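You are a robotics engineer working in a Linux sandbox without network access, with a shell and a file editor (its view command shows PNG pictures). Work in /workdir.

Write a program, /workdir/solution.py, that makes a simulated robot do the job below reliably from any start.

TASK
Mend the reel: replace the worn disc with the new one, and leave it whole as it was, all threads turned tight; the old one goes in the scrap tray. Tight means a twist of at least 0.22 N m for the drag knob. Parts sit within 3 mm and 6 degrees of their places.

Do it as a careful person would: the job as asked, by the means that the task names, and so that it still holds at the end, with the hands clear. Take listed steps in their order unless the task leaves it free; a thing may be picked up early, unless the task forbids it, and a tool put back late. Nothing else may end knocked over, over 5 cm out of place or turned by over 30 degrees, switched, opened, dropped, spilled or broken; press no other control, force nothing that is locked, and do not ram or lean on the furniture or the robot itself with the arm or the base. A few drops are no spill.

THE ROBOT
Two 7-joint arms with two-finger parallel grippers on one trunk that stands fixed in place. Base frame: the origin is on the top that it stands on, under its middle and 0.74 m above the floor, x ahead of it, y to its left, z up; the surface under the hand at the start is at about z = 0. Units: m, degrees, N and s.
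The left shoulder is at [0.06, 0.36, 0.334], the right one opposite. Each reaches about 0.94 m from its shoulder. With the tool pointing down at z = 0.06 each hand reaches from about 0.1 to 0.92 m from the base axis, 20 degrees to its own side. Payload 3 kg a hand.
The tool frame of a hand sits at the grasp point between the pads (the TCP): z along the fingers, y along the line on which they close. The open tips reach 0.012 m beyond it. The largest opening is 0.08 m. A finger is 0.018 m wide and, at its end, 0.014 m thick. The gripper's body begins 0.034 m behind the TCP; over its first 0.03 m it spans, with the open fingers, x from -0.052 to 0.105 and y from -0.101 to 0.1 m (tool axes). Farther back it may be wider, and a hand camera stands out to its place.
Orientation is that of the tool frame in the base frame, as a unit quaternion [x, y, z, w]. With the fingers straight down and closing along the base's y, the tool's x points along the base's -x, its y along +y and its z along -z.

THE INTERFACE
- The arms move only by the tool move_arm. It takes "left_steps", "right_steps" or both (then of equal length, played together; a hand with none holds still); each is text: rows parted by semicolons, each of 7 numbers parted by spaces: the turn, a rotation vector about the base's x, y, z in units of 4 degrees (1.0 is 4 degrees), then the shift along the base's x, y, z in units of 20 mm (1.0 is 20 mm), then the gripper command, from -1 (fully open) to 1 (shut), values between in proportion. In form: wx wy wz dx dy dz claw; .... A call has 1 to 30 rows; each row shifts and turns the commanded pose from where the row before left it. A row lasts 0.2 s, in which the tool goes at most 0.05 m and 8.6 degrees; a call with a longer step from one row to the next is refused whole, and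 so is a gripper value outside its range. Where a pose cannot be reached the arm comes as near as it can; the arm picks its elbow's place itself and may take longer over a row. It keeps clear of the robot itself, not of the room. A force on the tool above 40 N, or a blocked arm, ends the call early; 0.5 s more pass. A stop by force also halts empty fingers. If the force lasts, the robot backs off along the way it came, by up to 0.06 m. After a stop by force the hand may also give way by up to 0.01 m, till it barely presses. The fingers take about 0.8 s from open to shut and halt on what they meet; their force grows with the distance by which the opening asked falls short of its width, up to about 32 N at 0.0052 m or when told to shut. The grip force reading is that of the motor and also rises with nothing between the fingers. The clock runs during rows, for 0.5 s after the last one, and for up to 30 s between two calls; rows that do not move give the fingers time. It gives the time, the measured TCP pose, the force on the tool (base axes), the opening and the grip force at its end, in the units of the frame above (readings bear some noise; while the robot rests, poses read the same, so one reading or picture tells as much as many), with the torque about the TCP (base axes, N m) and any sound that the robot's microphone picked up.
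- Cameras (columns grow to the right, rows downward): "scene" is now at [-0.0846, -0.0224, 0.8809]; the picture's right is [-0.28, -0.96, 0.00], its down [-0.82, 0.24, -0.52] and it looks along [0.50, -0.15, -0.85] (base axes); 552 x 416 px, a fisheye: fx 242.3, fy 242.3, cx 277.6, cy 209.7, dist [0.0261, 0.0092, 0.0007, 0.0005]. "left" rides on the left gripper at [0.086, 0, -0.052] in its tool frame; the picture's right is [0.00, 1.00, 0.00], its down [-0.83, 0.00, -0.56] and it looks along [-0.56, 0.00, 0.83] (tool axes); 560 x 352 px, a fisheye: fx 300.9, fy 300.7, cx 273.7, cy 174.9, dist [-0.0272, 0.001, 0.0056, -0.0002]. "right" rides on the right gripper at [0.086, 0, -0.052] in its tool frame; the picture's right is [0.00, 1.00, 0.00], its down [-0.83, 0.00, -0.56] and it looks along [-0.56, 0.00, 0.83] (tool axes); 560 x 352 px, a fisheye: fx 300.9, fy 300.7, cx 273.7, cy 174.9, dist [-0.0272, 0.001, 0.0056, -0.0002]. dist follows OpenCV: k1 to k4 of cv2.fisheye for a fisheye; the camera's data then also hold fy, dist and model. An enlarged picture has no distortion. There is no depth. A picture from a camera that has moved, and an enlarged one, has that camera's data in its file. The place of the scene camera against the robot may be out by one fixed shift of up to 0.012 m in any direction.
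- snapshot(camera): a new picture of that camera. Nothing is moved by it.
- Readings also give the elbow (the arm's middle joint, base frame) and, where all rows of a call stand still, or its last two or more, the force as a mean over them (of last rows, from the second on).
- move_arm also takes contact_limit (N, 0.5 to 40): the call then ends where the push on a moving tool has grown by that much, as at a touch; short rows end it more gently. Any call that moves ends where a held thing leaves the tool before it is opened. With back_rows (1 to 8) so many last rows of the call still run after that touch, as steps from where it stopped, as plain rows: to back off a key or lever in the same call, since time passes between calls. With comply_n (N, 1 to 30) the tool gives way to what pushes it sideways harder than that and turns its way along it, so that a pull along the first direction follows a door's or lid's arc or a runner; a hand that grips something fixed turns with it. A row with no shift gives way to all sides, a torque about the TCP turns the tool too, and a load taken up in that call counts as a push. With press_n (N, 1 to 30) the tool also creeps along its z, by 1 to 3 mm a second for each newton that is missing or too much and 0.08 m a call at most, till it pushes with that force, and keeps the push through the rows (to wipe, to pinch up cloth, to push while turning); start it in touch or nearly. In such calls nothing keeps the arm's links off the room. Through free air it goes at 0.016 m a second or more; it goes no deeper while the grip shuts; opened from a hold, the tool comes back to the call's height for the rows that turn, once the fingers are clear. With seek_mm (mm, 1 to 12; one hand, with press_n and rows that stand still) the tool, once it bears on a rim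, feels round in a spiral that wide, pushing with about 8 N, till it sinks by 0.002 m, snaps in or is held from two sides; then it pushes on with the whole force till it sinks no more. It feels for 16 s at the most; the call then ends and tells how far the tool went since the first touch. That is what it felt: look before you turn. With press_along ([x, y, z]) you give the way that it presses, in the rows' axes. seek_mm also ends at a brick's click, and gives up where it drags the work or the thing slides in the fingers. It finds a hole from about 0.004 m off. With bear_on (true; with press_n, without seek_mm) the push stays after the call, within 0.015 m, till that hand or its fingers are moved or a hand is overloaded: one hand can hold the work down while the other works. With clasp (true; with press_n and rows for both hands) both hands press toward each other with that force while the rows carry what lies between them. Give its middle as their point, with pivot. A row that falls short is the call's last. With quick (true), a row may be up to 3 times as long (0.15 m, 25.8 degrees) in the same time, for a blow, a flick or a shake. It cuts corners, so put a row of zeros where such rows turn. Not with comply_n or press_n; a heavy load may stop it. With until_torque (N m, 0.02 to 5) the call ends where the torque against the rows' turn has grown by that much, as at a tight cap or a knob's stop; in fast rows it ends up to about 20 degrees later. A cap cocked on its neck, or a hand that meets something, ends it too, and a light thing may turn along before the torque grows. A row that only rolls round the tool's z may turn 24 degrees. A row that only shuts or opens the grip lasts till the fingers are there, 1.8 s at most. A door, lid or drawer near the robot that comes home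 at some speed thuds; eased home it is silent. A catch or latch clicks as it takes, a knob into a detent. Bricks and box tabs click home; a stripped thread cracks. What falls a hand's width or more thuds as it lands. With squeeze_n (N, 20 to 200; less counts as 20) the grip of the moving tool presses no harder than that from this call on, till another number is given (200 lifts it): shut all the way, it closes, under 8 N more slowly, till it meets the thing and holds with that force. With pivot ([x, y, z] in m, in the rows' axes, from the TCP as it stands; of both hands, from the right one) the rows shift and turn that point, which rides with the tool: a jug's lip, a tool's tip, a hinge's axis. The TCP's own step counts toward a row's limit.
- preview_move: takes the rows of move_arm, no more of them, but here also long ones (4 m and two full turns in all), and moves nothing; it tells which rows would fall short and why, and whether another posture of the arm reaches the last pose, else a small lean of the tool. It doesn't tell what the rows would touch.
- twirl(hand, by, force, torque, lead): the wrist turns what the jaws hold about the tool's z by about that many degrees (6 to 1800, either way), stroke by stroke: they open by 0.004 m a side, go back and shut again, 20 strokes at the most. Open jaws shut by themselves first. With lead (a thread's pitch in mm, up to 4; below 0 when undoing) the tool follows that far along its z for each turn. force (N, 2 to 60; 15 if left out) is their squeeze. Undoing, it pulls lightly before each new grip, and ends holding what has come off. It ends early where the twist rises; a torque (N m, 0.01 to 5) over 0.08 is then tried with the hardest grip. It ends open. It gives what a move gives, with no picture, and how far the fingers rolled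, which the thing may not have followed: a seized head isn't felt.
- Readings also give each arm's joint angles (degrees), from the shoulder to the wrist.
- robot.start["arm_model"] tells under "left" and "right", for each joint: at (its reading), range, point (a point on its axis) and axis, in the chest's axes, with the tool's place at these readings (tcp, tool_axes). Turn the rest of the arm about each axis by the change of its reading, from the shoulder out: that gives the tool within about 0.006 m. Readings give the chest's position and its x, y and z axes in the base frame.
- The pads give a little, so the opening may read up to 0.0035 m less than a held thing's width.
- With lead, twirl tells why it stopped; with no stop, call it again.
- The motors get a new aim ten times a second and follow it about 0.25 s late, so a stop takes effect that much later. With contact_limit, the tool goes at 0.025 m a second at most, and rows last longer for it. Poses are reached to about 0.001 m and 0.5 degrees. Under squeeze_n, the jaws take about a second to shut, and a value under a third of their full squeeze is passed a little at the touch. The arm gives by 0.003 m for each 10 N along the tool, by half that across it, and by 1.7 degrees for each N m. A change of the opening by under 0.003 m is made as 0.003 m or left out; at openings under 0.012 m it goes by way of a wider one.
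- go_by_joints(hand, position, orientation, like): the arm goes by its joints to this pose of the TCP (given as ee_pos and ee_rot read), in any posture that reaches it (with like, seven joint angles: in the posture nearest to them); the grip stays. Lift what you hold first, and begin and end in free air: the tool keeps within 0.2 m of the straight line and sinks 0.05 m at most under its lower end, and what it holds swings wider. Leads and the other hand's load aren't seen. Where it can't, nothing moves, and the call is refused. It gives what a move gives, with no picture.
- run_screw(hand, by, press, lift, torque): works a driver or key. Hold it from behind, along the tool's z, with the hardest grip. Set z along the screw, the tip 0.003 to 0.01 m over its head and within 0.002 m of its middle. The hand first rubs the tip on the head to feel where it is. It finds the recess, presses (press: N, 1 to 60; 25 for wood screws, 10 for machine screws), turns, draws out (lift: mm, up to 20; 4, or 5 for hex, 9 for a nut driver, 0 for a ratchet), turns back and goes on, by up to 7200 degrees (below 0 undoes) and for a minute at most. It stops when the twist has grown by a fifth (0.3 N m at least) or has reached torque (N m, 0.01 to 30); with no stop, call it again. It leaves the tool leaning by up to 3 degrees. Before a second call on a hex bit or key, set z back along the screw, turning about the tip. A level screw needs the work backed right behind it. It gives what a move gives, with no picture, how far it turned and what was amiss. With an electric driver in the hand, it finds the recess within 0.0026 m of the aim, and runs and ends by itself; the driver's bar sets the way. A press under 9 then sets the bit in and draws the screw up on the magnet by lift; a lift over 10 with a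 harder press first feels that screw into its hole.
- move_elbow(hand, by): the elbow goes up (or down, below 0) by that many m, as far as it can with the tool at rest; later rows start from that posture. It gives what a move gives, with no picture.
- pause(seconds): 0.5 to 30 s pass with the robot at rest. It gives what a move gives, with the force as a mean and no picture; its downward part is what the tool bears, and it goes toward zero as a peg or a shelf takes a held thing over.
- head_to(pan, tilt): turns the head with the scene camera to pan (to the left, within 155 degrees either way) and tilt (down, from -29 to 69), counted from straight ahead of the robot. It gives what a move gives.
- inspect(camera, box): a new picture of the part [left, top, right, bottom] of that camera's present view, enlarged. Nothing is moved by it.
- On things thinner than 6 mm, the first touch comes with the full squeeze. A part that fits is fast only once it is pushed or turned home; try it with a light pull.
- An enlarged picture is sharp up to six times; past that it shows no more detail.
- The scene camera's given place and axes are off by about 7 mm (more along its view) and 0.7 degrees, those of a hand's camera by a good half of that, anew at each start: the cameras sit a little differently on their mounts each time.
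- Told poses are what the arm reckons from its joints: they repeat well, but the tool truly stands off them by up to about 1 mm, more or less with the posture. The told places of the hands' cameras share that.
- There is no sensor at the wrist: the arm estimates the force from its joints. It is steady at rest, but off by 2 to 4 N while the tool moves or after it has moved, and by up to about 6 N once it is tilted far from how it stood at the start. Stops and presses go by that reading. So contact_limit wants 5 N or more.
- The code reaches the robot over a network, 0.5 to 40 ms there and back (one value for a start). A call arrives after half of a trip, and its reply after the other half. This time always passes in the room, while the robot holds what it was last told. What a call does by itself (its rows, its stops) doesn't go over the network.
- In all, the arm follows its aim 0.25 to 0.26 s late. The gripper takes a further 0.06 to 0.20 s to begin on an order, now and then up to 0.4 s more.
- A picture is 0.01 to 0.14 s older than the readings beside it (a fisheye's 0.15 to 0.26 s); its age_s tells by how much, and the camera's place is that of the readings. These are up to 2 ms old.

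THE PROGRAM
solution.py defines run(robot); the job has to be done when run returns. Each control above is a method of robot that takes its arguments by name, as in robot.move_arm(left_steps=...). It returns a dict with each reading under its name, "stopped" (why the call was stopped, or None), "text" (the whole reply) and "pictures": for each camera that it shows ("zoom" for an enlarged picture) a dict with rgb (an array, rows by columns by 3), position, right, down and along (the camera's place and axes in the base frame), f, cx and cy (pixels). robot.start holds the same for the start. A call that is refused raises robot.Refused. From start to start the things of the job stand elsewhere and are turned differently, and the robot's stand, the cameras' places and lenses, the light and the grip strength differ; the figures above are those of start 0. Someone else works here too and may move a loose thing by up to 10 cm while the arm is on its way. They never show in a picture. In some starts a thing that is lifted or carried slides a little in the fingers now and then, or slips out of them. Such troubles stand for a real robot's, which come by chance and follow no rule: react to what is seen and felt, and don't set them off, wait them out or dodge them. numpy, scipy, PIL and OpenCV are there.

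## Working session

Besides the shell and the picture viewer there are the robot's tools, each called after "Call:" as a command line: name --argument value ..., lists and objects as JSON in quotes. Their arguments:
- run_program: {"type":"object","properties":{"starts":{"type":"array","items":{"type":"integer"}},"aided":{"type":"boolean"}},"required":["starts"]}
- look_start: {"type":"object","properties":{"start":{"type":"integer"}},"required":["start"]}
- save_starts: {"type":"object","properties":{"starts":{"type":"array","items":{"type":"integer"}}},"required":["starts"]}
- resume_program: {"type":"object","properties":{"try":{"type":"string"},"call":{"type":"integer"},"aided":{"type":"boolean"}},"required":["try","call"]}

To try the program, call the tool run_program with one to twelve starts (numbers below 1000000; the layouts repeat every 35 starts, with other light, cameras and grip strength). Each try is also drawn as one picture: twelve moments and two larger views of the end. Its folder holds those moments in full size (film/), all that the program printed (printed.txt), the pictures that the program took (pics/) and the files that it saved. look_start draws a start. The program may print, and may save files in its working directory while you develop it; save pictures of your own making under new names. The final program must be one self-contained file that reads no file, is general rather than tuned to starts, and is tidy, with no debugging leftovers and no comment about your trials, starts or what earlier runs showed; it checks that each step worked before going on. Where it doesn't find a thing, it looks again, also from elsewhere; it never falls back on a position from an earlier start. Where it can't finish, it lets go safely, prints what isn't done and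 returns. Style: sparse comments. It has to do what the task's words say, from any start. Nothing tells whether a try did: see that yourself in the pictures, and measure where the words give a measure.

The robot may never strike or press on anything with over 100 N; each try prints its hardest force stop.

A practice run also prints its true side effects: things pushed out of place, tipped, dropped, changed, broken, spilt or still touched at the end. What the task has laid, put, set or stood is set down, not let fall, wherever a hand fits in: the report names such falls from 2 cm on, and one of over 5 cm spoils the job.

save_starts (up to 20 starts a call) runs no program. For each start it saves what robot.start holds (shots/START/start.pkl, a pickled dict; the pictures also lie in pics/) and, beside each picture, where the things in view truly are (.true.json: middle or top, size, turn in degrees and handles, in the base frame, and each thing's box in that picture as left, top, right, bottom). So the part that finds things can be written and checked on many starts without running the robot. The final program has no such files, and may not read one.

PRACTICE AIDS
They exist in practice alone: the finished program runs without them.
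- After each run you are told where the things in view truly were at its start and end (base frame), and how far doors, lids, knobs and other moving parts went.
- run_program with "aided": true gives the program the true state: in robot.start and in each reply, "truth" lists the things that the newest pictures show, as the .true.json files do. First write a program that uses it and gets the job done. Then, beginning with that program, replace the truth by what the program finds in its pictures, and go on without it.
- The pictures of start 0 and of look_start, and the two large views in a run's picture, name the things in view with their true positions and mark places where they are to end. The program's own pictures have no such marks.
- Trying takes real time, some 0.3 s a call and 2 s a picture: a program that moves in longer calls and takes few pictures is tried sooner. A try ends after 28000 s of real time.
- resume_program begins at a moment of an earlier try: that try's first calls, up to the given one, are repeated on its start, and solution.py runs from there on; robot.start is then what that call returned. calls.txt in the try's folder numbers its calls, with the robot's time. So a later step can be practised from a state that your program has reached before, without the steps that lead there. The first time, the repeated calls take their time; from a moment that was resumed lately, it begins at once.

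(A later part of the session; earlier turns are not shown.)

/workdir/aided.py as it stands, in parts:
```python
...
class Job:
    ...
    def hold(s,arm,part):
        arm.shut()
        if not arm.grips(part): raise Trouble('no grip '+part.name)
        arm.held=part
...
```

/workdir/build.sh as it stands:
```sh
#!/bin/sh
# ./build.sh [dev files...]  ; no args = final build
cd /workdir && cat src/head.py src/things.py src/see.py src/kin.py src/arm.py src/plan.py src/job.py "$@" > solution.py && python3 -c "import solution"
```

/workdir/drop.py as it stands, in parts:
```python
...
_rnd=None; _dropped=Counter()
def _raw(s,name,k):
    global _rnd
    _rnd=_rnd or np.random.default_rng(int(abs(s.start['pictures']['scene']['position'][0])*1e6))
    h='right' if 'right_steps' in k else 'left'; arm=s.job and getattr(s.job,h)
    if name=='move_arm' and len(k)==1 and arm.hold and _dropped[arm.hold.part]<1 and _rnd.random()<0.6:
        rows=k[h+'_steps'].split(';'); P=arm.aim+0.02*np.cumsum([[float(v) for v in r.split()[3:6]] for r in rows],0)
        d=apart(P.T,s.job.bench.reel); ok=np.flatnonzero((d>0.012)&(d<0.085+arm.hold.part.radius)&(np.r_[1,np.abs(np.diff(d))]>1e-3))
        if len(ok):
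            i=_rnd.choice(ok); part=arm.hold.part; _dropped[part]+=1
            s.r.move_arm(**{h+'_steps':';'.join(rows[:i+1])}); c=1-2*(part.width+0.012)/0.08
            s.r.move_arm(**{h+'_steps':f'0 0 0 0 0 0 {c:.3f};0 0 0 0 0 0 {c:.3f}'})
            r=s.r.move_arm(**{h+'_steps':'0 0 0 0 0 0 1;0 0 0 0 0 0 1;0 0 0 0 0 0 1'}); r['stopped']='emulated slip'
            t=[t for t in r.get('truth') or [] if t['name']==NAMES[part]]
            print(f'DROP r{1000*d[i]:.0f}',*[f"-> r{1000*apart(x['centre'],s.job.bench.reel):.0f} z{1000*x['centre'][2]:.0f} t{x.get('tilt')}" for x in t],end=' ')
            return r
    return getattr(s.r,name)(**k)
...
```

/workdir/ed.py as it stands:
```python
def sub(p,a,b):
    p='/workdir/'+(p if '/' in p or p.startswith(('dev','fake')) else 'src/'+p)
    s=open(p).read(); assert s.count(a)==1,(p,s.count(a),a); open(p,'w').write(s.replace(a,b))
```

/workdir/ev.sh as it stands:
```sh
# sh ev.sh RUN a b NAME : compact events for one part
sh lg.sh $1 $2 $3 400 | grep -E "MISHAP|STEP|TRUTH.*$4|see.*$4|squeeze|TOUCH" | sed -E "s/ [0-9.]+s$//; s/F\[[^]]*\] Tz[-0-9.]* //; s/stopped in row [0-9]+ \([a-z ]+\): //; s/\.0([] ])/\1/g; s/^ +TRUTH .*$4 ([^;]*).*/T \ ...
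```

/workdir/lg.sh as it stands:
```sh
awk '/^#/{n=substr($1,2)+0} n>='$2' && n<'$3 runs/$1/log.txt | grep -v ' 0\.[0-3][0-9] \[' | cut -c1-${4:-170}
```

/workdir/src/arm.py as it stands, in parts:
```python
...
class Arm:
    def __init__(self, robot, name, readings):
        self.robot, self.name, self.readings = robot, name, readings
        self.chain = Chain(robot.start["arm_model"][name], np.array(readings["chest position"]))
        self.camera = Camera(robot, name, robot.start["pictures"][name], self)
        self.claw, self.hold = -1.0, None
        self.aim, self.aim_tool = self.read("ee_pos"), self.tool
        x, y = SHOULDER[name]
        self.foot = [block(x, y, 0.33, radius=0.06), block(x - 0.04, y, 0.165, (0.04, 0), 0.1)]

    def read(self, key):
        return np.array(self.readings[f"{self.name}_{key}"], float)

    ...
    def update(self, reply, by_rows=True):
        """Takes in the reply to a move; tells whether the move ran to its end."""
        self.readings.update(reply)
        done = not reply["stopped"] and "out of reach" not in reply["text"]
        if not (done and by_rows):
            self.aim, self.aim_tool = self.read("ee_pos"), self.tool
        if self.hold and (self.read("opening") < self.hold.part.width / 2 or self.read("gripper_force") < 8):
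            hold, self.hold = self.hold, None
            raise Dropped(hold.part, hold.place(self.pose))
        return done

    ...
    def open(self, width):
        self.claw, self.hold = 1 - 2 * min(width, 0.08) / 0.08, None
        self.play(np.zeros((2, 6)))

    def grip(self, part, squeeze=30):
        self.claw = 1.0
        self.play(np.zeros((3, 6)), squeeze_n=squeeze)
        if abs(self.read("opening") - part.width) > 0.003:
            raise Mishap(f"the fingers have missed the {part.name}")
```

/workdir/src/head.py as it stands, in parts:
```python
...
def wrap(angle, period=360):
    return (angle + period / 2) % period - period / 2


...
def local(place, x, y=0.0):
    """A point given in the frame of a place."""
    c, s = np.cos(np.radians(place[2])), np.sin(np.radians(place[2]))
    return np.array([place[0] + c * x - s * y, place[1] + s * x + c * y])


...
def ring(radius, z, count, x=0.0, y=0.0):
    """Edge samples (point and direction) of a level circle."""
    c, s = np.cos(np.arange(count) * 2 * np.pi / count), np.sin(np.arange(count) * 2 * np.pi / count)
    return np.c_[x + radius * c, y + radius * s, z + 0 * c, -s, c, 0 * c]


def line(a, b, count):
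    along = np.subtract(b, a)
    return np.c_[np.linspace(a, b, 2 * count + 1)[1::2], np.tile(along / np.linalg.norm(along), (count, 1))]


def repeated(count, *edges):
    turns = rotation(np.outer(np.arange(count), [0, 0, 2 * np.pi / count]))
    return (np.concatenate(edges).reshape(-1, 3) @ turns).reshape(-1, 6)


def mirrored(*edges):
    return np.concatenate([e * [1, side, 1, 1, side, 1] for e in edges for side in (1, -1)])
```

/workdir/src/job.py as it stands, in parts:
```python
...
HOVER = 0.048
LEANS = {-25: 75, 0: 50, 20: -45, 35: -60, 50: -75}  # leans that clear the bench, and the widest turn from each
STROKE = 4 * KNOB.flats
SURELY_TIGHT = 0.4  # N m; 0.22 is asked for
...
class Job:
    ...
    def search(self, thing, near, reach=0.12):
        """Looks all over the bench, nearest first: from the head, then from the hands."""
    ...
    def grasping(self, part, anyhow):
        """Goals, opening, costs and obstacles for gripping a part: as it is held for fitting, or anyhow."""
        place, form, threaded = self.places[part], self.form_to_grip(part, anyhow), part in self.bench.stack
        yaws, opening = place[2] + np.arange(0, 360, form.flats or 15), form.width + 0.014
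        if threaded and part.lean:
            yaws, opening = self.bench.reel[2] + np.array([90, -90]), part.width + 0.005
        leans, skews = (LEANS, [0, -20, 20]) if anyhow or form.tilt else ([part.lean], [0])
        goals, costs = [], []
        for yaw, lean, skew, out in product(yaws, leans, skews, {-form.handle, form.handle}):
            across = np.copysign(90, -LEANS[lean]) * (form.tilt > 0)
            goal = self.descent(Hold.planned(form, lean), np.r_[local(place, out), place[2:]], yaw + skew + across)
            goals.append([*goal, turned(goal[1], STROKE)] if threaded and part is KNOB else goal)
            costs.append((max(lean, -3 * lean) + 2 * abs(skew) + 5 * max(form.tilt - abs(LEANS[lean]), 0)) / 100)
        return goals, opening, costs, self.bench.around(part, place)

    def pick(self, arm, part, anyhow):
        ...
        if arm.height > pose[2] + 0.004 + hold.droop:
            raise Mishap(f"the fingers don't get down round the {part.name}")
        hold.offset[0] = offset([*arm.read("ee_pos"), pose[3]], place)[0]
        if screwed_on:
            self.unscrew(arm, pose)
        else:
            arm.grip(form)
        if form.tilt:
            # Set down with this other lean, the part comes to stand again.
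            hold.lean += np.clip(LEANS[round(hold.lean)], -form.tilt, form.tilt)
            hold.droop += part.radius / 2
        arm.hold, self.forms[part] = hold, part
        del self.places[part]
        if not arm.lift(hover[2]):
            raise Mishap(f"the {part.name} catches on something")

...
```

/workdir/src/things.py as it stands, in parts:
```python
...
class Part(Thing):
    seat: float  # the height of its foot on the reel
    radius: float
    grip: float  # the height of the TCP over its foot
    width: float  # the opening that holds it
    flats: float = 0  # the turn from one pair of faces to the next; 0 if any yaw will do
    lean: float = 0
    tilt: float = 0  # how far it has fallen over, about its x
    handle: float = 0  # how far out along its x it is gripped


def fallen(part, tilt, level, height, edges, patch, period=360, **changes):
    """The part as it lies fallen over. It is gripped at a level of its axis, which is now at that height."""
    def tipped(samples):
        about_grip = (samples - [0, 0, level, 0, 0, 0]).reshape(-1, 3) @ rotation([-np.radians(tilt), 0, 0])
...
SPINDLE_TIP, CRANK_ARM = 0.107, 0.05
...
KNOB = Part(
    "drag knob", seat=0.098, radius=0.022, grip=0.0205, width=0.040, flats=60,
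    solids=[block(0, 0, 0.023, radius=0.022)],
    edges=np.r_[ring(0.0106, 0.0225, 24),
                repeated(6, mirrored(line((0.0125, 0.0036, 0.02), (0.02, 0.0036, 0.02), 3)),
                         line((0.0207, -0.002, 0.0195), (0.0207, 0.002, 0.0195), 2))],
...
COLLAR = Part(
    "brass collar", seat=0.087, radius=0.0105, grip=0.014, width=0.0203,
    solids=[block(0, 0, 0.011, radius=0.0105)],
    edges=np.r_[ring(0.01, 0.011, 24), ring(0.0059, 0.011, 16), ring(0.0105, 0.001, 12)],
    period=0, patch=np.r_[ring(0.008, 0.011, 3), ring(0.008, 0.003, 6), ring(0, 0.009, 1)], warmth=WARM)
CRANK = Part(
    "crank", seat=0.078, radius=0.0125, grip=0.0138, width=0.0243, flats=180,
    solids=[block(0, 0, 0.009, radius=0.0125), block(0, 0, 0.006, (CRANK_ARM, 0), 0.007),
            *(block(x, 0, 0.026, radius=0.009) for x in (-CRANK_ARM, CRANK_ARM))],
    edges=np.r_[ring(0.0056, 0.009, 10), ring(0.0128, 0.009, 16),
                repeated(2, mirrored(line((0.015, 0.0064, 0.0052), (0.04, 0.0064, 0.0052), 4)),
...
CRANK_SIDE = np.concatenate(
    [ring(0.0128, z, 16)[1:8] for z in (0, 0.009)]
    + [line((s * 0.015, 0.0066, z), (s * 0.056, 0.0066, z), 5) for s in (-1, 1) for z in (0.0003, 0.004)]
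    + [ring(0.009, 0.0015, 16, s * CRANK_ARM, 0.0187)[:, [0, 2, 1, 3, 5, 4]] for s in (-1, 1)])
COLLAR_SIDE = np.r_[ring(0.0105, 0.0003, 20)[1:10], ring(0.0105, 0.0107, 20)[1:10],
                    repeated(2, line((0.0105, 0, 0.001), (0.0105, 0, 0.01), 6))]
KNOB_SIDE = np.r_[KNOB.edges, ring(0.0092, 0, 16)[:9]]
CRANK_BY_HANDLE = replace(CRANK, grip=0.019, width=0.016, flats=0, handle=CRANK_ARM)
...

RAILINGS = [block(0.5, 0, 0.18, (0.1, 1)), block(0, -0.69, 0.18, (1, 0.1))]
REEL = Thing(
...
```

View /workdir/tmp/m.png

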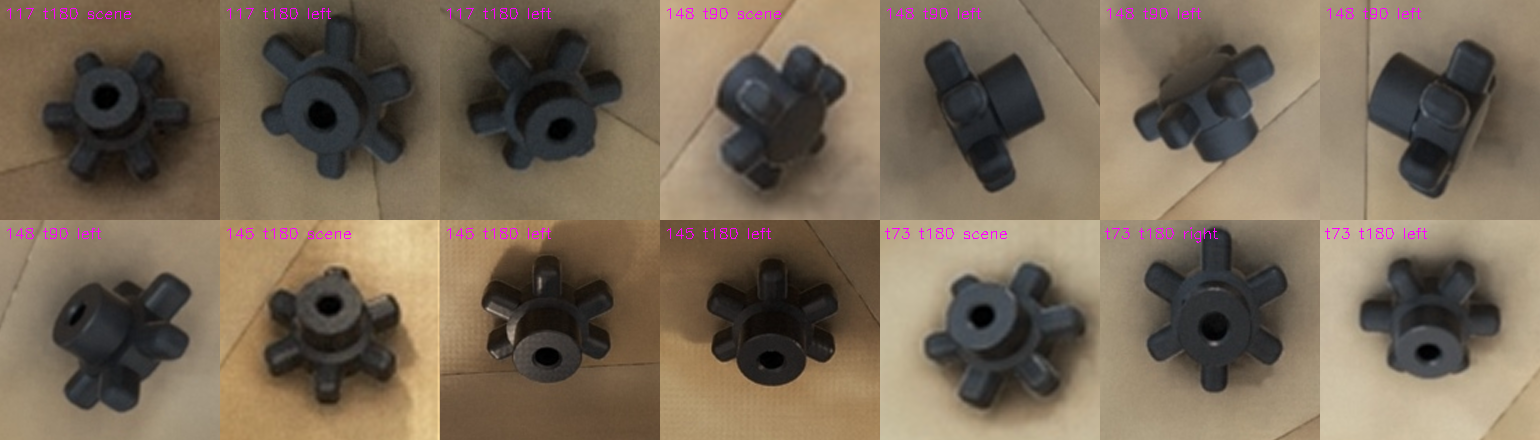

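```bash
cd /workdir && cat > tmp/e4.py <<'E'
import sys; sys.path.insert(0,'/workdir')
from ed import sub
s=open('/workdir/src/things.py').read()
a=s.index('KNOB_SIDE ='); b=s.index('RAILINGS =')
s=s[:a]+'''LOBE = np.r_[line((0.013, 0, 0.0122), (0.02, 0, 0.0122), 3), line((0.013, 0, 0.022), (0.02, 0, 0.022), 3),
             line((0.0215, 0, 0.014), (0.0215, 0, 0.02), 3)]
KNOB_SIDE = np.r_[np.delete(repeated(6, LOBE), np.s_[len(LOBE):3 * len(LOBE)], 0), ring(0.009, 0, 16)[:9],
                  repeated(2, line((0.0092, 0, 0.001), (0.0092, 0, 0.01), 4)), ring(0.0106, 0.0225, 16)[:9]]
KNOB_BOTTOM = np.r_[ring(0.0088, 0, 24), ring(0.0033, 0, 18),
                    repeated(6, mirrored(line((0.014, 0.0037, 0.0155), (0.02, 0.0037, 0.0155), 2)),
                             line((0.0212, -0.002, 0.0155), (0.0212, 0.002, 0.0155), 1))]
CRANK_BY_HANDLE = replace(CRANK, grip=0.019, width=0.0155, flats=0, handle=CRANK_ARM)
FALLEN = {
    CRANK: [fallen(CRANK_BY_HANDLE, tilt, 0.0215, height, CRANK_SIDE, ring(CRANK_ARM, 0.017, 2), grip=0.014)
            for tilt, height in ((90, 0.0125), (108, 0.008))],
    COLLAR: [fallen(COLLAR, 90, 0.0055, 0.0105, COLLAR_SIDE, ring(0.009, 0.0055, 8)[:5], period=180)],
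    KNOB: [fallen(KNOB, 44, 0.017, 0.0186, KNOB.edges, KNOB.patch),
           fallen(KNOB, 90, 0.017, 0.02, KNOB_SIDE, ring(0.008, 0.015, 6)),
           fallen(KNOB, 180, 0, 0.023, KNOB_BOTTOM, ring(0.006, 0, 6), period=60, grip=0.027, width=0.018,
                  leans=(-32, 55))]}

'''+s[b:]
open('/workdir/src/things.py','w').write(s)
sub('things.py','''    lean: float = 0
''','''    lean: float = 0  # of the hand that fits it
    leans: tuple = (-25, 0, 20, 35, 50)  # with which a hand that grips it clears the bench
''')
sub('things.py','''    handle: float = 0  # how far out along its x it is gripped
''','''    handle: float = 0  # how far out along its x it is gripped

    def righting(self, lean):
        """The change of a hand's lean that brings the fallen part nearest to upright."""
        return np.clip(max((other - lean for other in self.leans), key=abs), -self.tilt, self.tilt)
''')
sub('job.py','LEANS = {-25: 75, 0: 50, 20: -45, 35: -60, 50: -75}  # leans that clear the bench, and the widest turn from each\n','')
sub('job.py','(LEANS, [0, -20, 20])','(form.leans, [0, -20, 20])')
sub('job.py','''            across = np.copysign(90, -LEANS[lean]) * (form.tilt > 0)
''','''            across = -90 * np.sign(form.righting(lean))
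''')
sub('job.py','5 * max(form.tilt - abs(LEANS[lean]), 0)','5 * (form.tilt - abs(form.righting(lean)))')
sub('job.py','''            # Set down with this other lean, the part comes to stand again.
            hold.lean += np.clip(LEANS[round(hold.lean)], -form.tilt, form.tilt)
            hold.droop += part.radius / 2
''','''            hold.lean += form.righting(hold.lean)
            hold.droop += part.radius
''')
sub('arm.py','self.claw, self.hold = -1.0, None\n','self.claw, self.hold, self.gripped = -1.0, None, 0\n')
sub('arm.py','< self.hold.part.width / 2','< 0.6 * self.gripped')
sub('arm.py','''        if abs(self.read("opening") - part.width) > 0.003:''','''        self.gripped = self.read("opening")
        if abs(self.gripped - part.width) > 0.003:''')
sub('./t_form.py',"ALL+=[","ALL+=[(r,'drag knob',.035) for r in('028_start117','027_start148','027_start145','025_start73','028_start176','028_start184')]+[")
sub('./t_form.py',"if i<3:","if i<5 and t['tilt'] in(90,) or i<2 and t['tilt']==180 and '025' not in run:")
E
python3 tmp/e4.py; ./build.sh; python3 t_form.py knob
```

```text
start89 drag knob 44: s .35/.48/.29/.24 [3, 2] | l .16/.19/.25/.27 [-3, -8] | l .44/.46/.30/.29 [3, 1] | l .20/.28/.23/.19 [2, 4] | l .23/.27/.27/.20 [1, 2] | 
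start71 drag knob 45: s .22/.47/.32/.19 [-2, 6] | l .18/.27/.30/.23 [-5, 3] | l .23/.21/.27/.25 [-3, 17] | 
start79 drag knob 180: s .44/.34/.41/.63 [0, 2] | l .41/.34/.30/.74 [0, -1] | r .47/.40/.36/.78 [0, 1] | r .47/.41/.37/.78 [0, 0] | r .46/.40/.38/.79 [0, 0] | 
start117 drag knob 180: s .47/.36/.29/.69 [1, 0] | l .41/.38/.28/.74 [1, 0] | l .38/.30/.32/.63 [0, 1] | l .25/.33/.34/.55 [1, 1] | l .26/.30/.30/.52 [0, 1] | 
start148 drag knob 90: s .24/.24/.43/.28 [0, 5] | l .21/.26/.65/.23 [0, 5] | l .21/.21/.48/.28 [0, 5] | l .18/.25/.57/.23 [1, 5] | l .21/.23/.45/.24 [1, 6] | 
start145 drag knob 180: s .46/.33/.34/.59 [-2, 0] | l .30/.32/.33/.61 [-1, 0] | l .29/.32/.30/.61 [-1, 1] | l .29/.33/.30/.61 [-1, 0] | l .33/.33/.31/.61 [-1, 1] | 
start73 drag knob 180: s .45/.31/.40/.63 [-1, -2] | r .55/.38/.25/.69 [1, -3] | l .27/.29/.30/.53 [0, -1] | l .24/.29/.33/.55 [1, 0] | l .28/.33/.35/.56 [2, 0] | 
start176 drag knob 45: s .21/.22/.32/.27 [-1, 1] | l .20/.22/.31/.25 [-17, 17] | l .20/.24/.28/.26 [-17, 17] | l .45/.84/.46/.27 [-1, 4] | l .53/.77/.43/.22 [-1, 5] | 
start184 drag knob 48: s .21/.23/.32/.26 [-11, 8] | l .40/.74/.36/.21 [0, 4] | l .43/.61/.31/.23 [1, 5] | l .22/.35/.28/.20 [1, 4] | l .20/.23/.25/.27 [6, -16] | 
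start84 drag knob 44: s .28/.40/.29/.23 [-5, 0] | l .36/.68/.46/.23 [3, 3] | l .35/.70/.44/.21 [3, 3] | l .41/.71/.47/.21 [3, 2] | l .31/.39/.26/.29 [3, 1] | 
```

View /workdir/tmp/m.png

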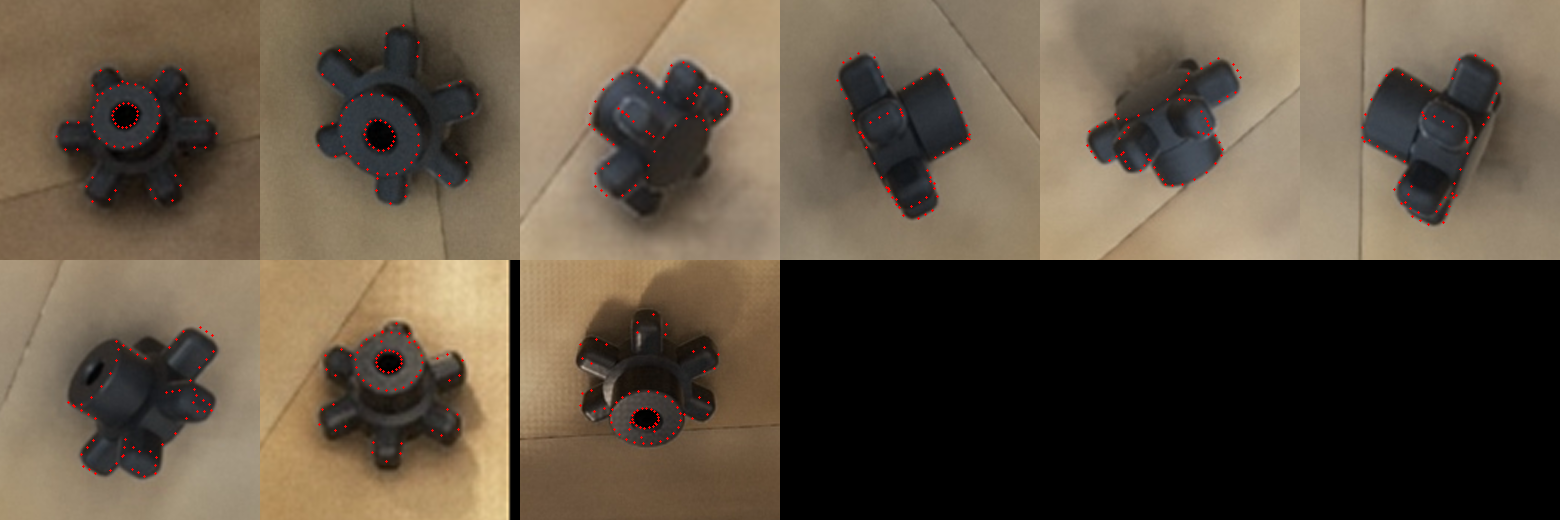

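```bash
cd /workdir && python3 - <<'E'
from ed import sub
sub('things.py','''    KNOB: [fallen(KNOB, 44, 0.017, 0.0186, KNOB.edges, KNOB.patch),
''','''    KNOB: [*(fallen(KNOB, 44, 0.017, 0.0186, edges, KNOB.patch) for edges in (KNOB.edges, KNOB_SIDE)),
''')
E
./build.sh; export OMP_NUM_THREADS=1; (python3 t_fp3.py 2 300 > tmp/a1.txt 2>&1 &); python3 t_form.py knob | grep " 4[0-9]:" | sed 's/drag knob//'; sleep 270; cat tmp/a1.txt | grep -v pkl; python3 - <<'E'
from ed import sub
sub('./drop.py',"and _rnd.random()<0.6:","and arm.hold.part in FALLEN and not arm.hold.lean and _rnd.random()<0.7:")
E
./build.sh dev.py drop.py
```

```text
start89  44: s .35/.48/.31/.29/.24 [3, 2] | l .16/.19/.41/.25/.27 [0, 5] | l .44/.46/.32/.30/.29 [3, 1] | l .20/.28/.33/.23/.19 [-1, 3] | l .23/.27/.31/.27/.20 [-1, 4] | 
start71  45: s .22/.47/.27/.32/.19 [-2, 6] | l .18/.27/.52/.30/.23 [-2, 6] | l .23/.21/.31/.27/.25 [3, 17] | 
start176  45: s .21/.22/.43/.32/.27 [-1, 3] | l .20/.22/.46/.31/.25 [1, 4] | l .20/.24/.49/.28/.26 [1, 4] | l .45/.84/.56/.46/.27 [-1, 4] | l .53/.77/.54/.43/.22 [-1, 5] | 
start184  48: s .21/.23/.45/.32/.26 [3, 8] | l .40/.74/.43/.36/.21 [0, 4] | l .43/.61/.29/.31/.23 [1, 5] | l .22/.35/.38/.28/.20 [2, 4] | l .20/.23/.48/.25/.27 [1, 5] | 
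start84  44: s .28/.40/.30/.29/.23 [-5, 0] | l .36/.68/.36/.46/.23 [3, 3] | l .35/.70/.36/.44/.21 [3, 3] | l .41/.71/.39/.47/.21 [3, 2] | l .31/.39/.36/.26/.29 [3, 1] | 
margin brass collar 15 [0.18 0.2  0.21 0.21 0.21] time 0.7
margin crank 16 [0.31 0.32 0.32 0.32 0.34] time 1.0
margin drag knob 8 [0.19 0.2  0.22 0.24 0.31] time 3.5
false brass collar 45 [0.43 0.44 0.46 0.48 0.59]
false crank 53 [0.35 0.35 0.35 0.36 0.36]
false drag knob 32 [0.37 0.38 0.4  0.42 0.42]
```

Call:
run_program --starts '[117,73,79,89,71,84,76,122]' --aided true

```text
start 117: the program ran to its end; ended at 669 s after 249 calls; force stops 0; side effects: tr knob on the floor; picture: runs/029_start117/film.png
truly, at the start (base frame, m): new disc middle [0.232, -0.284, 0.005], turned -54.0 degrees; line spool middle [0.22, -0.1, 0.058], turned -90.0 degrees; reel crank middle [0.22, -0.1, 0.091], turned -90.0 degrees; brass collar middle [0.22, -0.1, 0.092], turned -90.0 degrees; drag knob middle [0.22, -0.1, 0.109], turned -90.0 degrees; scrap top [0.108, 0.152, 0.004], turned -60.0 degrees; leaflet middle [0.487, 0.009, 0.133], turned -95.0 degrees
truly, at the end (base frame, m): new disc middle [0.232, -0.284, 0.005], turned -54.0 degrees; line spool middle [0.22, -0.1, 0.058], turned -90.0 degrees; reel crank middle [0.22, -0.1, 0.091], turned -90.0 degrees; brass collar middle [0.22, -0.1, 0.093], turned -90.0 degrees; drag knob middle [0.32, 0.791, -0.726], turned 73.0 degrees; scrap top [0.108, 0.152, 0.004], turned -60.0 degrees
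DROP r100 -> r888 z-725 t37 #96 Setback: the drag knob left the fingers.
Stopped, as the drag knob is nowhere to be seen. Not done: fitting the new disc, fitting the drag knob, scrapping the worn disc.
t 668.6 cpu 229

start 73: the program ran to its end; ended at 711 s after 252 calls; force stops 0; side effects: none; picture: runs/029_start73/film.png
truly, at the start (base frame, m): new disc middle [0.263, -0.276, 0.005], turned 101.0 degrees; line spool middle [0.22, -0.1, 0.058], turned -90.0 degrees; reel crank middle [0.22, -0.1, 0.091], turned -90.0 degrees; brass collar middle [0.22, -0.1, 0.092], turned -90.0 degrees; drag knob middle [0.22, -0.1, 0.109], turned -90.0 degrees; scrap top [0.133, 0.118, 0.004], turned -85.0 degrees; leaflet middle [0.434, -0.16, 0.133], turned -93.0 degrees
truly, at the end (base frame, m): new disc middle [0.263, -0.276, 0.005], turned 101.0 degrees; line spool middle [0.22, -0.1, 0.058], turned -90.0 degrees; reel crank middle [0.22, -0.1, 0.091], turned -90.0 degrees; brass collar middle [0.22, -0.1, 0.092], turned -90.0 degrees; drag knob middle [0.184, 0.463, 0.012], turned -133.0 degrees; scrap top [0.133, 0.118, 0.004], turned -85.0 degrees
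DROP r106 -> r565 z12 t180 #96 Setback: the drag knob left the fingers.
Stopped, as the drag knob is nowhere to be seen. Not done: fitting the new disc, fitting the drag knob, scrapping the worn disc.
t 711.3 cpu 225

start 79: the program ran to its end; ended at 1151 s after 455 calls; force stops 0; side effects: none; picture: runs/029_start79/film.png
truly, at the start (base frame, m): new disc middle [0.302, -0.419, 0.005], turned 123.0 degrees; line spool middle [0.27, -0.15, 0.058], turned -90.0 degrees; reel crank middle [0.27, -0.15, 0.091], turned -90.0 degrees; brass collar middle [0.27, -0.15, 0.092], turned -90.0 degrees; drag knob middle [0.27, -0.15, 0.109], turned -90.0 degrees; scrap top [0.242, 0.05, 0.004], turned -97.0 degrees; leaflet middle [0.514, -0.28, 0.133], turned -93.0 degrees; scrap tray middle [0.242, 0.05, 0.011], turned -97.0 degrees
truly, at the end (base frame, m): new disc middle [0.27, -0.151, 0.033], turned 163.0 degrees; line spool middle [0.27, -0.15, 0.058], turned 53.0 degrees; reel crank middle [0.27, -0.15, 0.091], turned -90.0 degrees; brass collar middle [0.27, -0.15, 0.092], turned -127.0 degrees; drag knob middle [0.27, -0.15, 0.109], turned -163.0 degrees; worn disc middle [0.237, 0.051, 0.009], turned -173.0 degrees; scrap top [0.242, 0.05, 0.004], turned -97.0 degrees
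DROP r82 -> r80 z32 t0 #97 Setback: the drag knob left the fingers.
DROP r80 -> r218 z11 t108 #145 Setback: the crank left the fingers.
#181 Setback: the fingers don't get down round the crank.
The new disc is in, the drag knob is tight and the worn disc lies in the scrap tray.
t 1151.0 cpu 197

start 89: the program ran to its end; ended at 1636 s after 705 calls; force stops 4, the hardest at 50 N; side effects: none; picture: runs/029_start89/film.png
truly, at the start (base frame, m): new disc middle [0.288, -0.399, 0.005], turned 5.0 degrees; line spool middle [0.17, -0.15, 0.058], turned -90.0 degrees; reel crank middle [0.17, -0.15, 0.091], turned -90.0 degrees; brass collar middle [0.17, -0.15, 0.092], turned -90.0 degrees; drag knob middle [0.17, -0.15, 0.109], turned -90.0 degrees; scrap top [0.149, 0.125, 0.004], turned -58.0 degrees; leaflet middle [0.46, -0.066, 0.133], turned -89.0 degrees
truly, at the end (base frame, m): new disc middle [0.17, -0.15, 0.033], turned 46.0 degrees; line spool middle [0.17, -0.15, 0.058], turned -90.0 degrees; reel crank middle [0.17, -0.15, 0.091], turned -90.0 degrees; brass collar middle [0.224, -0.122, 0.042], turned -82.0 degrees; drag knob middle [0.334, -0.162, 0.012], turned 166.0 degrees; worn disc middle [0.148, 0.126, 0.009], turned -168.0 degrees; scrap top [0.149, 0.125, 0.004], turned -58.0 degrees
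DROP r15 -> r162 z12 t0 #99 Setback: the drag knob left the fingers.
DROP r15 -> r181 z13 t0 #245 Setback: the crank left the fingers.
DROP r72 -> r73 z58 t0 #326 Setback: the brass collar left the fingers.
#422 Setback: no hand gets at the brass collar.
#490 Setback: no hand gets at the brass collar.
#509 Setback: the brass collar catches on something.
#512 Setback: the left arm was held up.
#515 Setback: the left arm was held up.
#518 Setback: the left arm was held up.
#521 Setback: the brass collar left the fingers.
#559 Setback: no hand gets at the brass collar.
#590 Setback: no hand gets at the brass collar.
#631 Setback: no hand gets at the brass collar.
#667 Setback: no hand gets at the brass collar.
Stopped, as the brass collar doesn't get where it should. Not done: fitting the brass collar, fitting the drag knob.
t 1635.8 cpu 339

start 71: the program ran to its end; ended at 845 s after 308 calls; force stops 0; side effects: none; picture: runs/029_start71/film.png
truly, at the start (base frame, m): new disc middle [0.301, -0.385, 0.005], turned 143.0 degrees; line spool middle [0.32, -0.2, 0.058], turned -90.0 degrees; reel crank middle [0.32, -0.2, 0.091], turned -90.0 degrees; brass collar middle [0.32, -0.2, 0.092], turned -90.0 degrees; drag knob middle [0.32, -0.2, 0.109], turned -90.0 degrees; scrap top [0.214, -0.006, 0.004], turned -91.0 degrees; leaflet middle [0.579, -0.105, 0.133], turned -95.0 degrees
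truly, at the end (base frame, m): new disc middle [0.301, -0.385, 0.005], turned 143.0 degrees; line spool middle [0.32, -0.2, 0.058], turned -90.0 degrees; reel crank middle [0.32, -0.2, 0.091], turned -90.0 degrees; brass collar middle [0.32, -0.2, 0.093], turned -90.0 degrees; drag knob middle [0.449, -0.066, 0.014], turned -127.0 degrees; scrap top [0.214, -0.006, 0.004], turned -91.0 degrees
DROP r47 -> r186 z14 t45 #97 Setback: the drag knob left the fingers.
Stopped, as the drag knob is nowhere to be seen. Not done: fitting the new disc, fitting the drag knob, scrapping the worn disc.
t 844.9 cpu 284

start 84: the program ran to its end; ended at 767 s after 329 calls; force stops 0; side effects: none; picture: runs/029_start84/film.png
truly, at the start (base frame, m): new disc middle [0.342, -0.276, 0.005], turned 162.0 degrees; line spool middle [0.297, -0.127, 0.058], turned -45.0 degrees; reel crank middle [0.297, -0.127, 0.091], turned -45.0 degrees; brass collar middle [0.297, -0.127, 0.092], turned -45.0 degrees; drag knob middle [0.297, -0.127, 0.109], turned -45.0 degrees; scrap top [0.105, 0.095, 0.004], turned -30.0 degrees; leaflet middle [0.487, 0.063, 0.133], turned -44.0 degrees
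truly, at the end (base frame, m): new disc middle [0.342, -0.276, 0.005], turned 162.0 degrees; line spool middle [0.297, -0.127, 0.058], turned -45.0 degrees; reel crank middle [0.297, -0.127, 0.091], turned -45.0 degrees; brass collar middle [0.297, -0.127, 0.093], turned -45.0 degrees; drag knob middle [0.553, -0.255, 0.02], turned -46.0 degrees; scrap top [0.105, 0.095, 0.004], turned -30.0 degrees
DROP r14 -> r286 z20 t90 #97 Setback: the drag knob left the fingers.
Stopped, as the drag knob is nowhere to be seen. Not done: fitting the new disc, fitting the drag knob, scrapping the worn disc.
t 766.9 cpu 267

start 76: the program ran to its end; ended at 2013 s after 1130 calls; force stops 1, the hardest at 40 N; side effects: none; picture: runs/029_start76/film.png
truly, at the start (base frame, m): new disc middle [0.242, -0.196, 0.005], turned 130.0 degrees; line spool middle [0.27, -0.05, 0.058], turned -90.0 degrees; reel crank middle [0.27, -0.05, 0.091], turned -90.0 degrees; brass collar middle [0.27, -0.05, 0.092], turned -90.0 degrees; drag knob middle [0.27, -0.05, 0.109], turned -90.0 degrees; scrap top [0.129, 0.121, 0.004], turned -128.0 degrees; leaflet middle [0.508, -0.026, 0.133], turned -98.0 degrees
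truly, at the end (base frame, m): new disc middle [0.242, -0.196, 0.005], turned 130.0 degrees; line spool middle [0.27, -0.05, 0.058], turned -90.0 degrees; reel crank middle [0.341, -0.122, 0.036], turned -72.0 degrees; brass collar middle [0.358, 0.111, 0.005], turned -53.0 degrees; drag knob middle [0.321, -0.23, 0.012], turned 91.0 degrees; worn disc middle [0.27, -0.05, 0.033], turned -90.0 degrees; scrap top [0.129, 0.121, 0.004], turned -128.0 degrees
DROP r77 -> r101 z36 t83 #123 Setback: the crank left the fingers.
#287 Setback: the left arm was held up.
#459 Setback: the left arm was held up.
#587 Setback: the left arm finds no clear way.
#721 Setback: the left arm was held up.
#882 Setback: the left arm was held up.
Stopped, as the crank is nowhere to be seen. Not done: fitting the new disc, fitting the crank, fitting the brass collar, fitting the drag knob, scrapping the worn disc.
t 2012.9 cpu 525

start 122: the program ran to its end; ended at 1573 s after 607 calls; force stops 0; side effects: none; picture: runs/029_start122/film.png
truly, at the start (base frame, m): new disc middle [0.39, -0.141, 0.005], turned -154.0 degrees; line spool middle [0.226, -0.057, 0.058], turned -45.0 degrees; reel crank middle [0.226, -0.057, 0.091], turned -45.0 degrees; drag knob middle [0.226, -0.057, 0.109], turned -45.0 degrees; scrap top [0.005, 0.197, 0.004], turned -9.0 degrees; leaflet middle [0.407, 0.137, 0.133], turned -34.0 degrees
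truly, at the end (base frame, m): new disc middle [0.226, -0.056, 0.033], turned -139.0 degrees; line spool middle [0.227, -0.057, 0.058], turned -46.0 degrees; reel crank middle [0.227, -0.056, 0.091], turned -45.0 degrees; brass collar middle [0.226, -0.057, 0.092], turned 114.0 degrees; drag knob middle [0.226, -0.057, 0.109], turned 3.0 degrees; worn disc middle [0.003, 0.191, 0.009], turned -69.0 degrees; scrap top [0.005, 0.197, 0.004], turned -9.0 degrees
DROP r26 -> r83 z25 t0 #112 Setback: the brass collar left the fingers.
#144 Setback: the crank left the fingers.
DROP r15 -> r142 z13 t0 #167 Setback: the crank left the fingers.
DROP r89 -> r236 z12 t180 #310 Setback: the drag knob left the fingers.
#351 Setback: the drag knob is not where it was.
#389 Setback: the drag knob is not where it was.
#419 Setback: the drag knob is not where it was.
#449 Setback: the drag knob is not where it was.
#493 Setback: the drag knob is not where it was.
The new disc is in, the drag knob is tight and the worn disc lies in the scrap tray.
t 1572.5 cpu 502
```

```bash
cd /workdir; for r in 71 84; do grep "see.*knob" runs/029_start$r/log.txt | awk '$3>"p0098"' | sed -E 's/drag //; s/ [0-9.]+s$//' | sort -k6 -r | head -7 | cut -c8-110; echo; done; sh ev.sh 029_start122 309 540 knob | grep -v "scene.* 0\.[0-4][0-9] \[" | cut -c1-120 | sed 's/ <.*//' | head -42; sh lg.sh 029_start89 507 513 200 | grep '^#'; grep "passed its limit" runs/029_start76/log.txt | cut -c1-150
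```

```text
p0183 left knob@44 0.45 [0.4499 -0.0611 0.0] [-180.0 0.0 0.0] err [0.9 4.9 13.0]
p0147 left knob@44 0.44 [0.4502 -0.0613 0.0] [-188.0 0.0 0.0] err [1.2 4.7 13.0]
p0204 right knob@180 0.44 [0.3149 -0.4048 0.01] [-24.0 0.0 0.0] err [-134.1 -338.8 23.0]
p0105 scene knob@44 0.43 [0.3213 -0.1823 0.064] [-105.0 0.0 0.0] err [-127.7 -116.3 77.0]
p0183 left knob@44 0.42 [0.4496 -0.061 0.0] [-187.0 0.0 0.0] err [0.6 5.0 13.0]
p0110 scene knob@44 0.42 [0.4472 -0.0615 0.0] [175.0 0.0 0.0] err [-1.8 4.5 13.0]
p0107 scene knob@44 0.42 [0.3211 -0.1824 0.064] [-104.0 0.0 0.0] err [-127.9 -116.4 77.0]

p0192 left knob@90 0.49 [0.5571 -0.2505 0.0] [133.0 0.0 0.0] err [4.1 4.5 8.0]
p0134 left knob@90 0.40 [0.3358 -0.0716 0.02] [137.0 0.0 0.0] err [-217.2 183.4 28.0]
p0105 scene knob@44 0.40 [0.2974 -0.1118 0.064] [266.0 0.0 0.0] err [-255.6 143.2 72.0]
p0108 scene knob@44 0.40 [0.2973 -0.1118 0.064] [-94.0 0.0 0.0] err [-255.7 143.2 72.0]
p0107 scene knob@44 0.39 [0.2973 -0.1118 0.064] [-94.0 0.0 0.0] err [-255.7 143.2 72.0]
p0106 scene knob@44 0.39 [0.2897 -0.1106 0.078] [267.0 0.0 0.0] err [-263.3 144.4 86.0]
p0142 left knob@180 0.38 [0.3637 -0.2631 0.01] [61.0 0.0 0.0] err [-189.3 -8.1 18.0]

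T [0.435, -0.166, 0.012] y65 t180
MISHAP the knob left the fingers
see p0318 scene knob@180 0.58 [0.4372 -0.1645 0] [-296 0 0] err [2.2 1.5 0]
see p0319 scene knob@180 0.56 [0.4372 -0.1647 0] [-295 0 0] err [2.2 1.3 0]
see p0322 scene knob@180 0.58 [0.4372 -0.1646 0] [5 0 0] err [2.2 1.4 0]
see p0323 scene knob@180 0.58 [0.4373 -0.1646 0] [65 0 0] err [2.3 1.4 0]
see p0336 left knob@180 0.59 [0.435 -0.1653 0] [-296 0 0] err [0 0.7 0]
STEP ('clear' 'knob')
see p0340 left knob@180 0.68 [0.4345 -0.1652 0] [-296 0 0] err [-0.5 0.8 0]
#342 mo l 3r squeeze=30 t880 [0.4314 -0.1672 0.0281] [33.7 55] o0.0174 g28.5 
T [0.385, -0.167, 0.059] y100 t93
#347 mo l* 24r contact=6 t902 [0.4017 -0.1613 0.0249] [14.9 -32] o0.0174 g28.9 TOUCH
T [0.385, -0.167, 0.02] y104 t90
see p0350 left knob@180 0.47 [0.3973 -0.1637 0] [-344 0 0] err [12.3 3.3 8]
MISHAP the knob is not where it was
see p0376 left knob@90 0.40 [0.3793 -0.168 0] [-438 0 0] err [-5.7 -1 8]
see p0380 left knob@90 0.42 [0.3792 -0.1676 0] [-437 0 0] err [-5.8 -0.6 8]
see p0384 left knob@90 0.56 [0.3784 -0.1635 0] [-78 0 0] err [-6.6 3.5 8]
STEP ('clear' 'knob')
MISHAP the knob is not where it was
see p0397 scene knob@90 0.50 [0.3809 -0.1676 0] [-74 0 0] err [-4.1 -0.6 8]
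see p0414 left knob@90 0.46 [0.381 -0.169 0] [-71 0 0] err [-4 -2 8]
STEP ('clear' 'knob')
MISHAP the knob is not where it was
see p0444 left knob@90 0.54 [0.3798 -0.1671 0] [-75 0 0] err [-5.2 -0.1 8]
STEP ('clear' 'knob')
MISHAP the knob is not where it was
see p0475 left knob@90 0.40 [0.3791 -0.1671 0] [-75 0 0] err [-5.9 -0.1 8]
see p0479 left knob@90 0.41 [0.379 -0.1672 0] [-75 0 0] err [-6 -0.2 8]
see p0484 left knob@90 0.47 [0.3789 -0.1678 0] [-77 0 0] err [-6.1 -0.8 8]
see p0488 left knob@90 0.51 [0.3793 -0.1671 0] [-74 0 0] err [-5.7 -0.1 8]
STEP ('fit' 'knob')
MISHAP the knob is not where it was
see p0500 scene knob@90 0.50 [0.3812 -0.1673 0] [-76 0 0] err [-3.8 -0.3 8]
see p0518 left knob@90 0.52 [0.3798 -0.1671 0] [-76 0 0] err [-5.2 -0.1 8]
STEP ('fit' 'knob')
see p0522 left knob@90 0.46 [0.3791 -0.1675 0] [-76 0 0] err [-5.9 -0.5 8]
#524 mo l 3r squeeze=30 t1373 [0.3756 -0.1685 0.02] [14.2 35] o0.0412 g29.3 
T [0.376, -0.134, 0.048] y102 t30
#529 mo l* 24r contact=6 t1393 [0.3732 -0.1308 0.0228] [-44.8 -25] o0.0412 g28.8 TOUCH
T [0.386, -0.144, 0.012] y104 t0
see p0533 left knob 0.62 [0.3851 -0.1431 0] [-137 0 0] err [-0.9 0.9 0]
#507 mo l 30r contact=8 t1321 [0.2464 -0.1106 0.0361] [-149.8 20] F[0.3 1.0 2.4] Tz0.12 o0.0333 g0.0 
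#508 mo l 3r squeeze=30 t1323 [0.2474 -0.112 0.036] [-149.9 20] F[2.4 -5.1 2.9] Tz0.06 o0.0194 g26.3 
#509 mo l* 23r contact=12 t1324 [0.2475 -0.112 0.036] [-149.9 20] F[2.2 -4.2 2.8] Tz0.04 o0.0194 g26.3 stopped in row 2 (left hand): TOUCH
#510 mo l* 13r contact=12 t1325 [0.2475 -0.112 0.036] [-149.9 20] F[2.2 -4.8 2.4] Tz0.02 o0.0194 g25.8 stopped in row 2 (left hand): TOUCH
#512 mo l* 30r t1328 [0.2475 -0.112 0.0361] [-149.7 20] F[0.2 -2.1 2.4] Tz0.06 o0.0194 g25.4 stopped in row 4 (left hand): the force on the tool passed its limit at 50 N (the readings are from after t
#721 mo l 30r t1174 [0.418 -0.249 0.1501] [94.5 0] F[-1.5 1.5 -2.3] Tz-0.28 o0.0799 g0.0 stopped in row 27 (left hand): the force on the tool passed i
```

```bash
cd /workdir && grep "see.*leaflet" runs/029_start76/log.txt | cut -c8-80; grep -B2 "MISHAP the left arm was held" runs/029_start76/log.txt | grep '^#' | sed -E 's/F\[[^]]*\] Tz[-0-9.]* //; s/hand out of reach approached as far as the arm can//' | cut -c1-190; grep -c "catches" runs/02*/log.txt | grep -v ":0"; python3 - <<'E'
import glob,re,numpy as np,solution as S,pk
E=[]
for f in sorted(glob.glob('runs/02[0-9]_*/log.txt')):
    s=open(f).read(); t=re.search(r'leaflet \[([-0-9.]+), ([-0-9.]+), [-0-9.]+\] y([-0-9.]+)',s); l=np.array([float(t[1]),float(t[2]),float(t[3])+90]); l[:2]=S.local(l,-0.0965)
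    for m in re.finditer(r'see (p\d+) \w+ leaflet ([0-9.]+) \[([-0-9.]+) ([-0-9.]+) [-0-9.]+\] \[([-0-9.]+)',s):
        e=S.local([0,0,-l[2]],float(m[3])-l[0],float(m[4])-l[1]); E.append([*e*1000,S.wrap(float(m[5])-l[2]),float(m[2])])
        if np.abs(e).max()>.015: print(f[5:-8],m[1],np.round(E[-1],2))
E=np.array(E); print(len(E),np.percentile(E,[0,5,50,95,100],axis=0).round(2).tolist())
E
```

```text
p0009 scene leaflet 0.68 [0.4185 -0.0157 0.0] [-8.0 0.0 0.0]  0.4s
p0010 scene leaflet 0.70 [0.4159 -0.0166 0.0] [-8.0 0.0 0.0]  0.1s
p0128 scene leaflet 0.71 [0.4109 -0.0116 0.0] [-8.0 0.0 0.0]  0.6s
p0300 scene leaflet 0.71 [0.4111 -0.0116 0.0] [-8.0 0.0 0.0]  0.1s
p0637 scene leaflet 0.50 [0.4254 0.0937 0.0] [-7.0 0.0 0.0]  0.1s
p0725 scene leaflet 0.52 [0.4282 -0.0243 0.0] [-4.0 0.0 0.0]  0.1s
p0886 scene leaflet 0.48 [0.4199 -0.1333 0.0] [-4.0 0.0 0.0]  0.1s
#286 mo l 30r t610 [0.1062 0.1285 0.3799] [73.3 0] o0.0799 g0.0 
#287 mo l 22r t612 [-0.0575 0.1021 0.3793] [145.8 -0] o0.0799 g0.1 left : row 11 (row 11: the arm would meet the robot's body; short by 0.01 m and 4.0 degrees)
#458 mo l 30r t949 [0.1075 0.1297 0.3803] [73.0 0] o0.0799 g0.0 
#459 mo l 22r t952 [-0.0622 0.1016 0.3802] [148.3 0] o0.0799 g0.1 left : row 11 (row 11: the arm would meet the robot's body; short by 0.004 m and 2.0 degrees)
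#721 mo l 30r t1174 [0.418 -0.249 0.1501] [94.5 0] o0.0799 g0.0 stopped in row 27 (left hand): the force on the tool passed its limit at 40 N (the readings are from after the stop)
#880 preview_move 7r left hand would fall short: row 4, 5, 6, 7 (row 4: the arm would meet the robot's body; short by 0.05 m and 0.0 degrees; another posture of the arm reaches the last pose
#882 mo l 30r t1522 [-0.0481 0.1123 0.3738] [149.9 0] o0.0799 g0.0 left : row 21 (row 21: the arm would meet the robot's body; short by 0.022 m and 0.0 degrees)
runs/029_start89/log.txt:1
020_start38 p0011 [-5.53 18.99 -1.    0.83]
020_start38 p0012 [-7.05 19.31 -2.    0.84]
020_start44 p0011 [18.33 -2.59  0.    0.82]
020_start44 p0012 [16.65 -2.98  0.    0.78]
020_start45 p0010 [15.29  5.44  0.    0.78]
020_start49 p0011 [  7.15 -18.03   0.     0.74]
020_start49 p0012 [  5.94 -18.36   0.     0.73]
021_start51 p0010 [19.13  6.28 -1.    0.76]
021_start51 p0011 [18.03  9.7   0.    0.7 ]
021_start53 p0011 [15.2   1.53  1.    0.75]
021_start75 p0010 [17.85  3.42  0.    0.76]
021_start75 p0011 [18.22  4.62  0.    0.7 ]
021_start83 p0011 [-4.4  22.1   1.    0.82]
021_start83 p0012 [-5.73 21.62  1.    0.82]
025_start122 p0010 [ 12.5  -16.74   1.     0.66]
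025_start122 p0011 [ 11.96 -15.41   1.     0.61]
025_start89 p0011 [ 16.7  -16.21   1.     0.72]
025_start89 p0012 [ 12.9  -16.64   0.     0.68]
026_start112 p0010 [22.14 14.79  0.    0.76]
026_start112 p0011 [19.4  16.89 -1.    0.67]
026_start118 p0011 [-6.31 17.61 -1.    0.76]
026_start118 p0012 [-8.37 18.19 -1.    0.72]
026_start124 p0011 [20.28 -5.97  1.    0.73]
026_start124 p0012 [22.94 -8.72  0.    0.53]
027_start141 p0010 [-18.12 -20.87   1.     0.73]
027_start141 p0011 [-20.18 -20.25   1.     0.74]
028_start176 p0010 [19.3  -6.85  1.    0.72]
028_start176 p0011 [17.34 -6.22  0.    0.64]
028_start181 p0009 [ 5.95 25.65  0.    0.78]
028_start181 p0010 [ 6.44 22.18 -1.    0.75]
029_start122 p0009 [ 12.25 -16.54   1.     0.67]
029_start122 p0010 [ 11.94 -15.55   1.     0.65]
029_start76 p0637 [ -1.96 107.04   1.     0.5 ]
029_start76 p0725 [17.24 -9.42  4.    0.52]
029_start76 p0886 [  24.19 -118.52    4.      0.48]
029_start89 p0010 [ 16.39 -16.9    1.     0.71]
029_start89 p0011 [ 12.39 -16.93   1.     0.71]
349 [[-20.18, -118.52, -2.0, 0.48], [-8.63, -11.59, -1.0, 0.61], [1.66, 0.83, 0.0, 0.71], [15.07, 10.52, 1.0, 0.8], [24.19, 107.04, 4.0, 0.85]]
```

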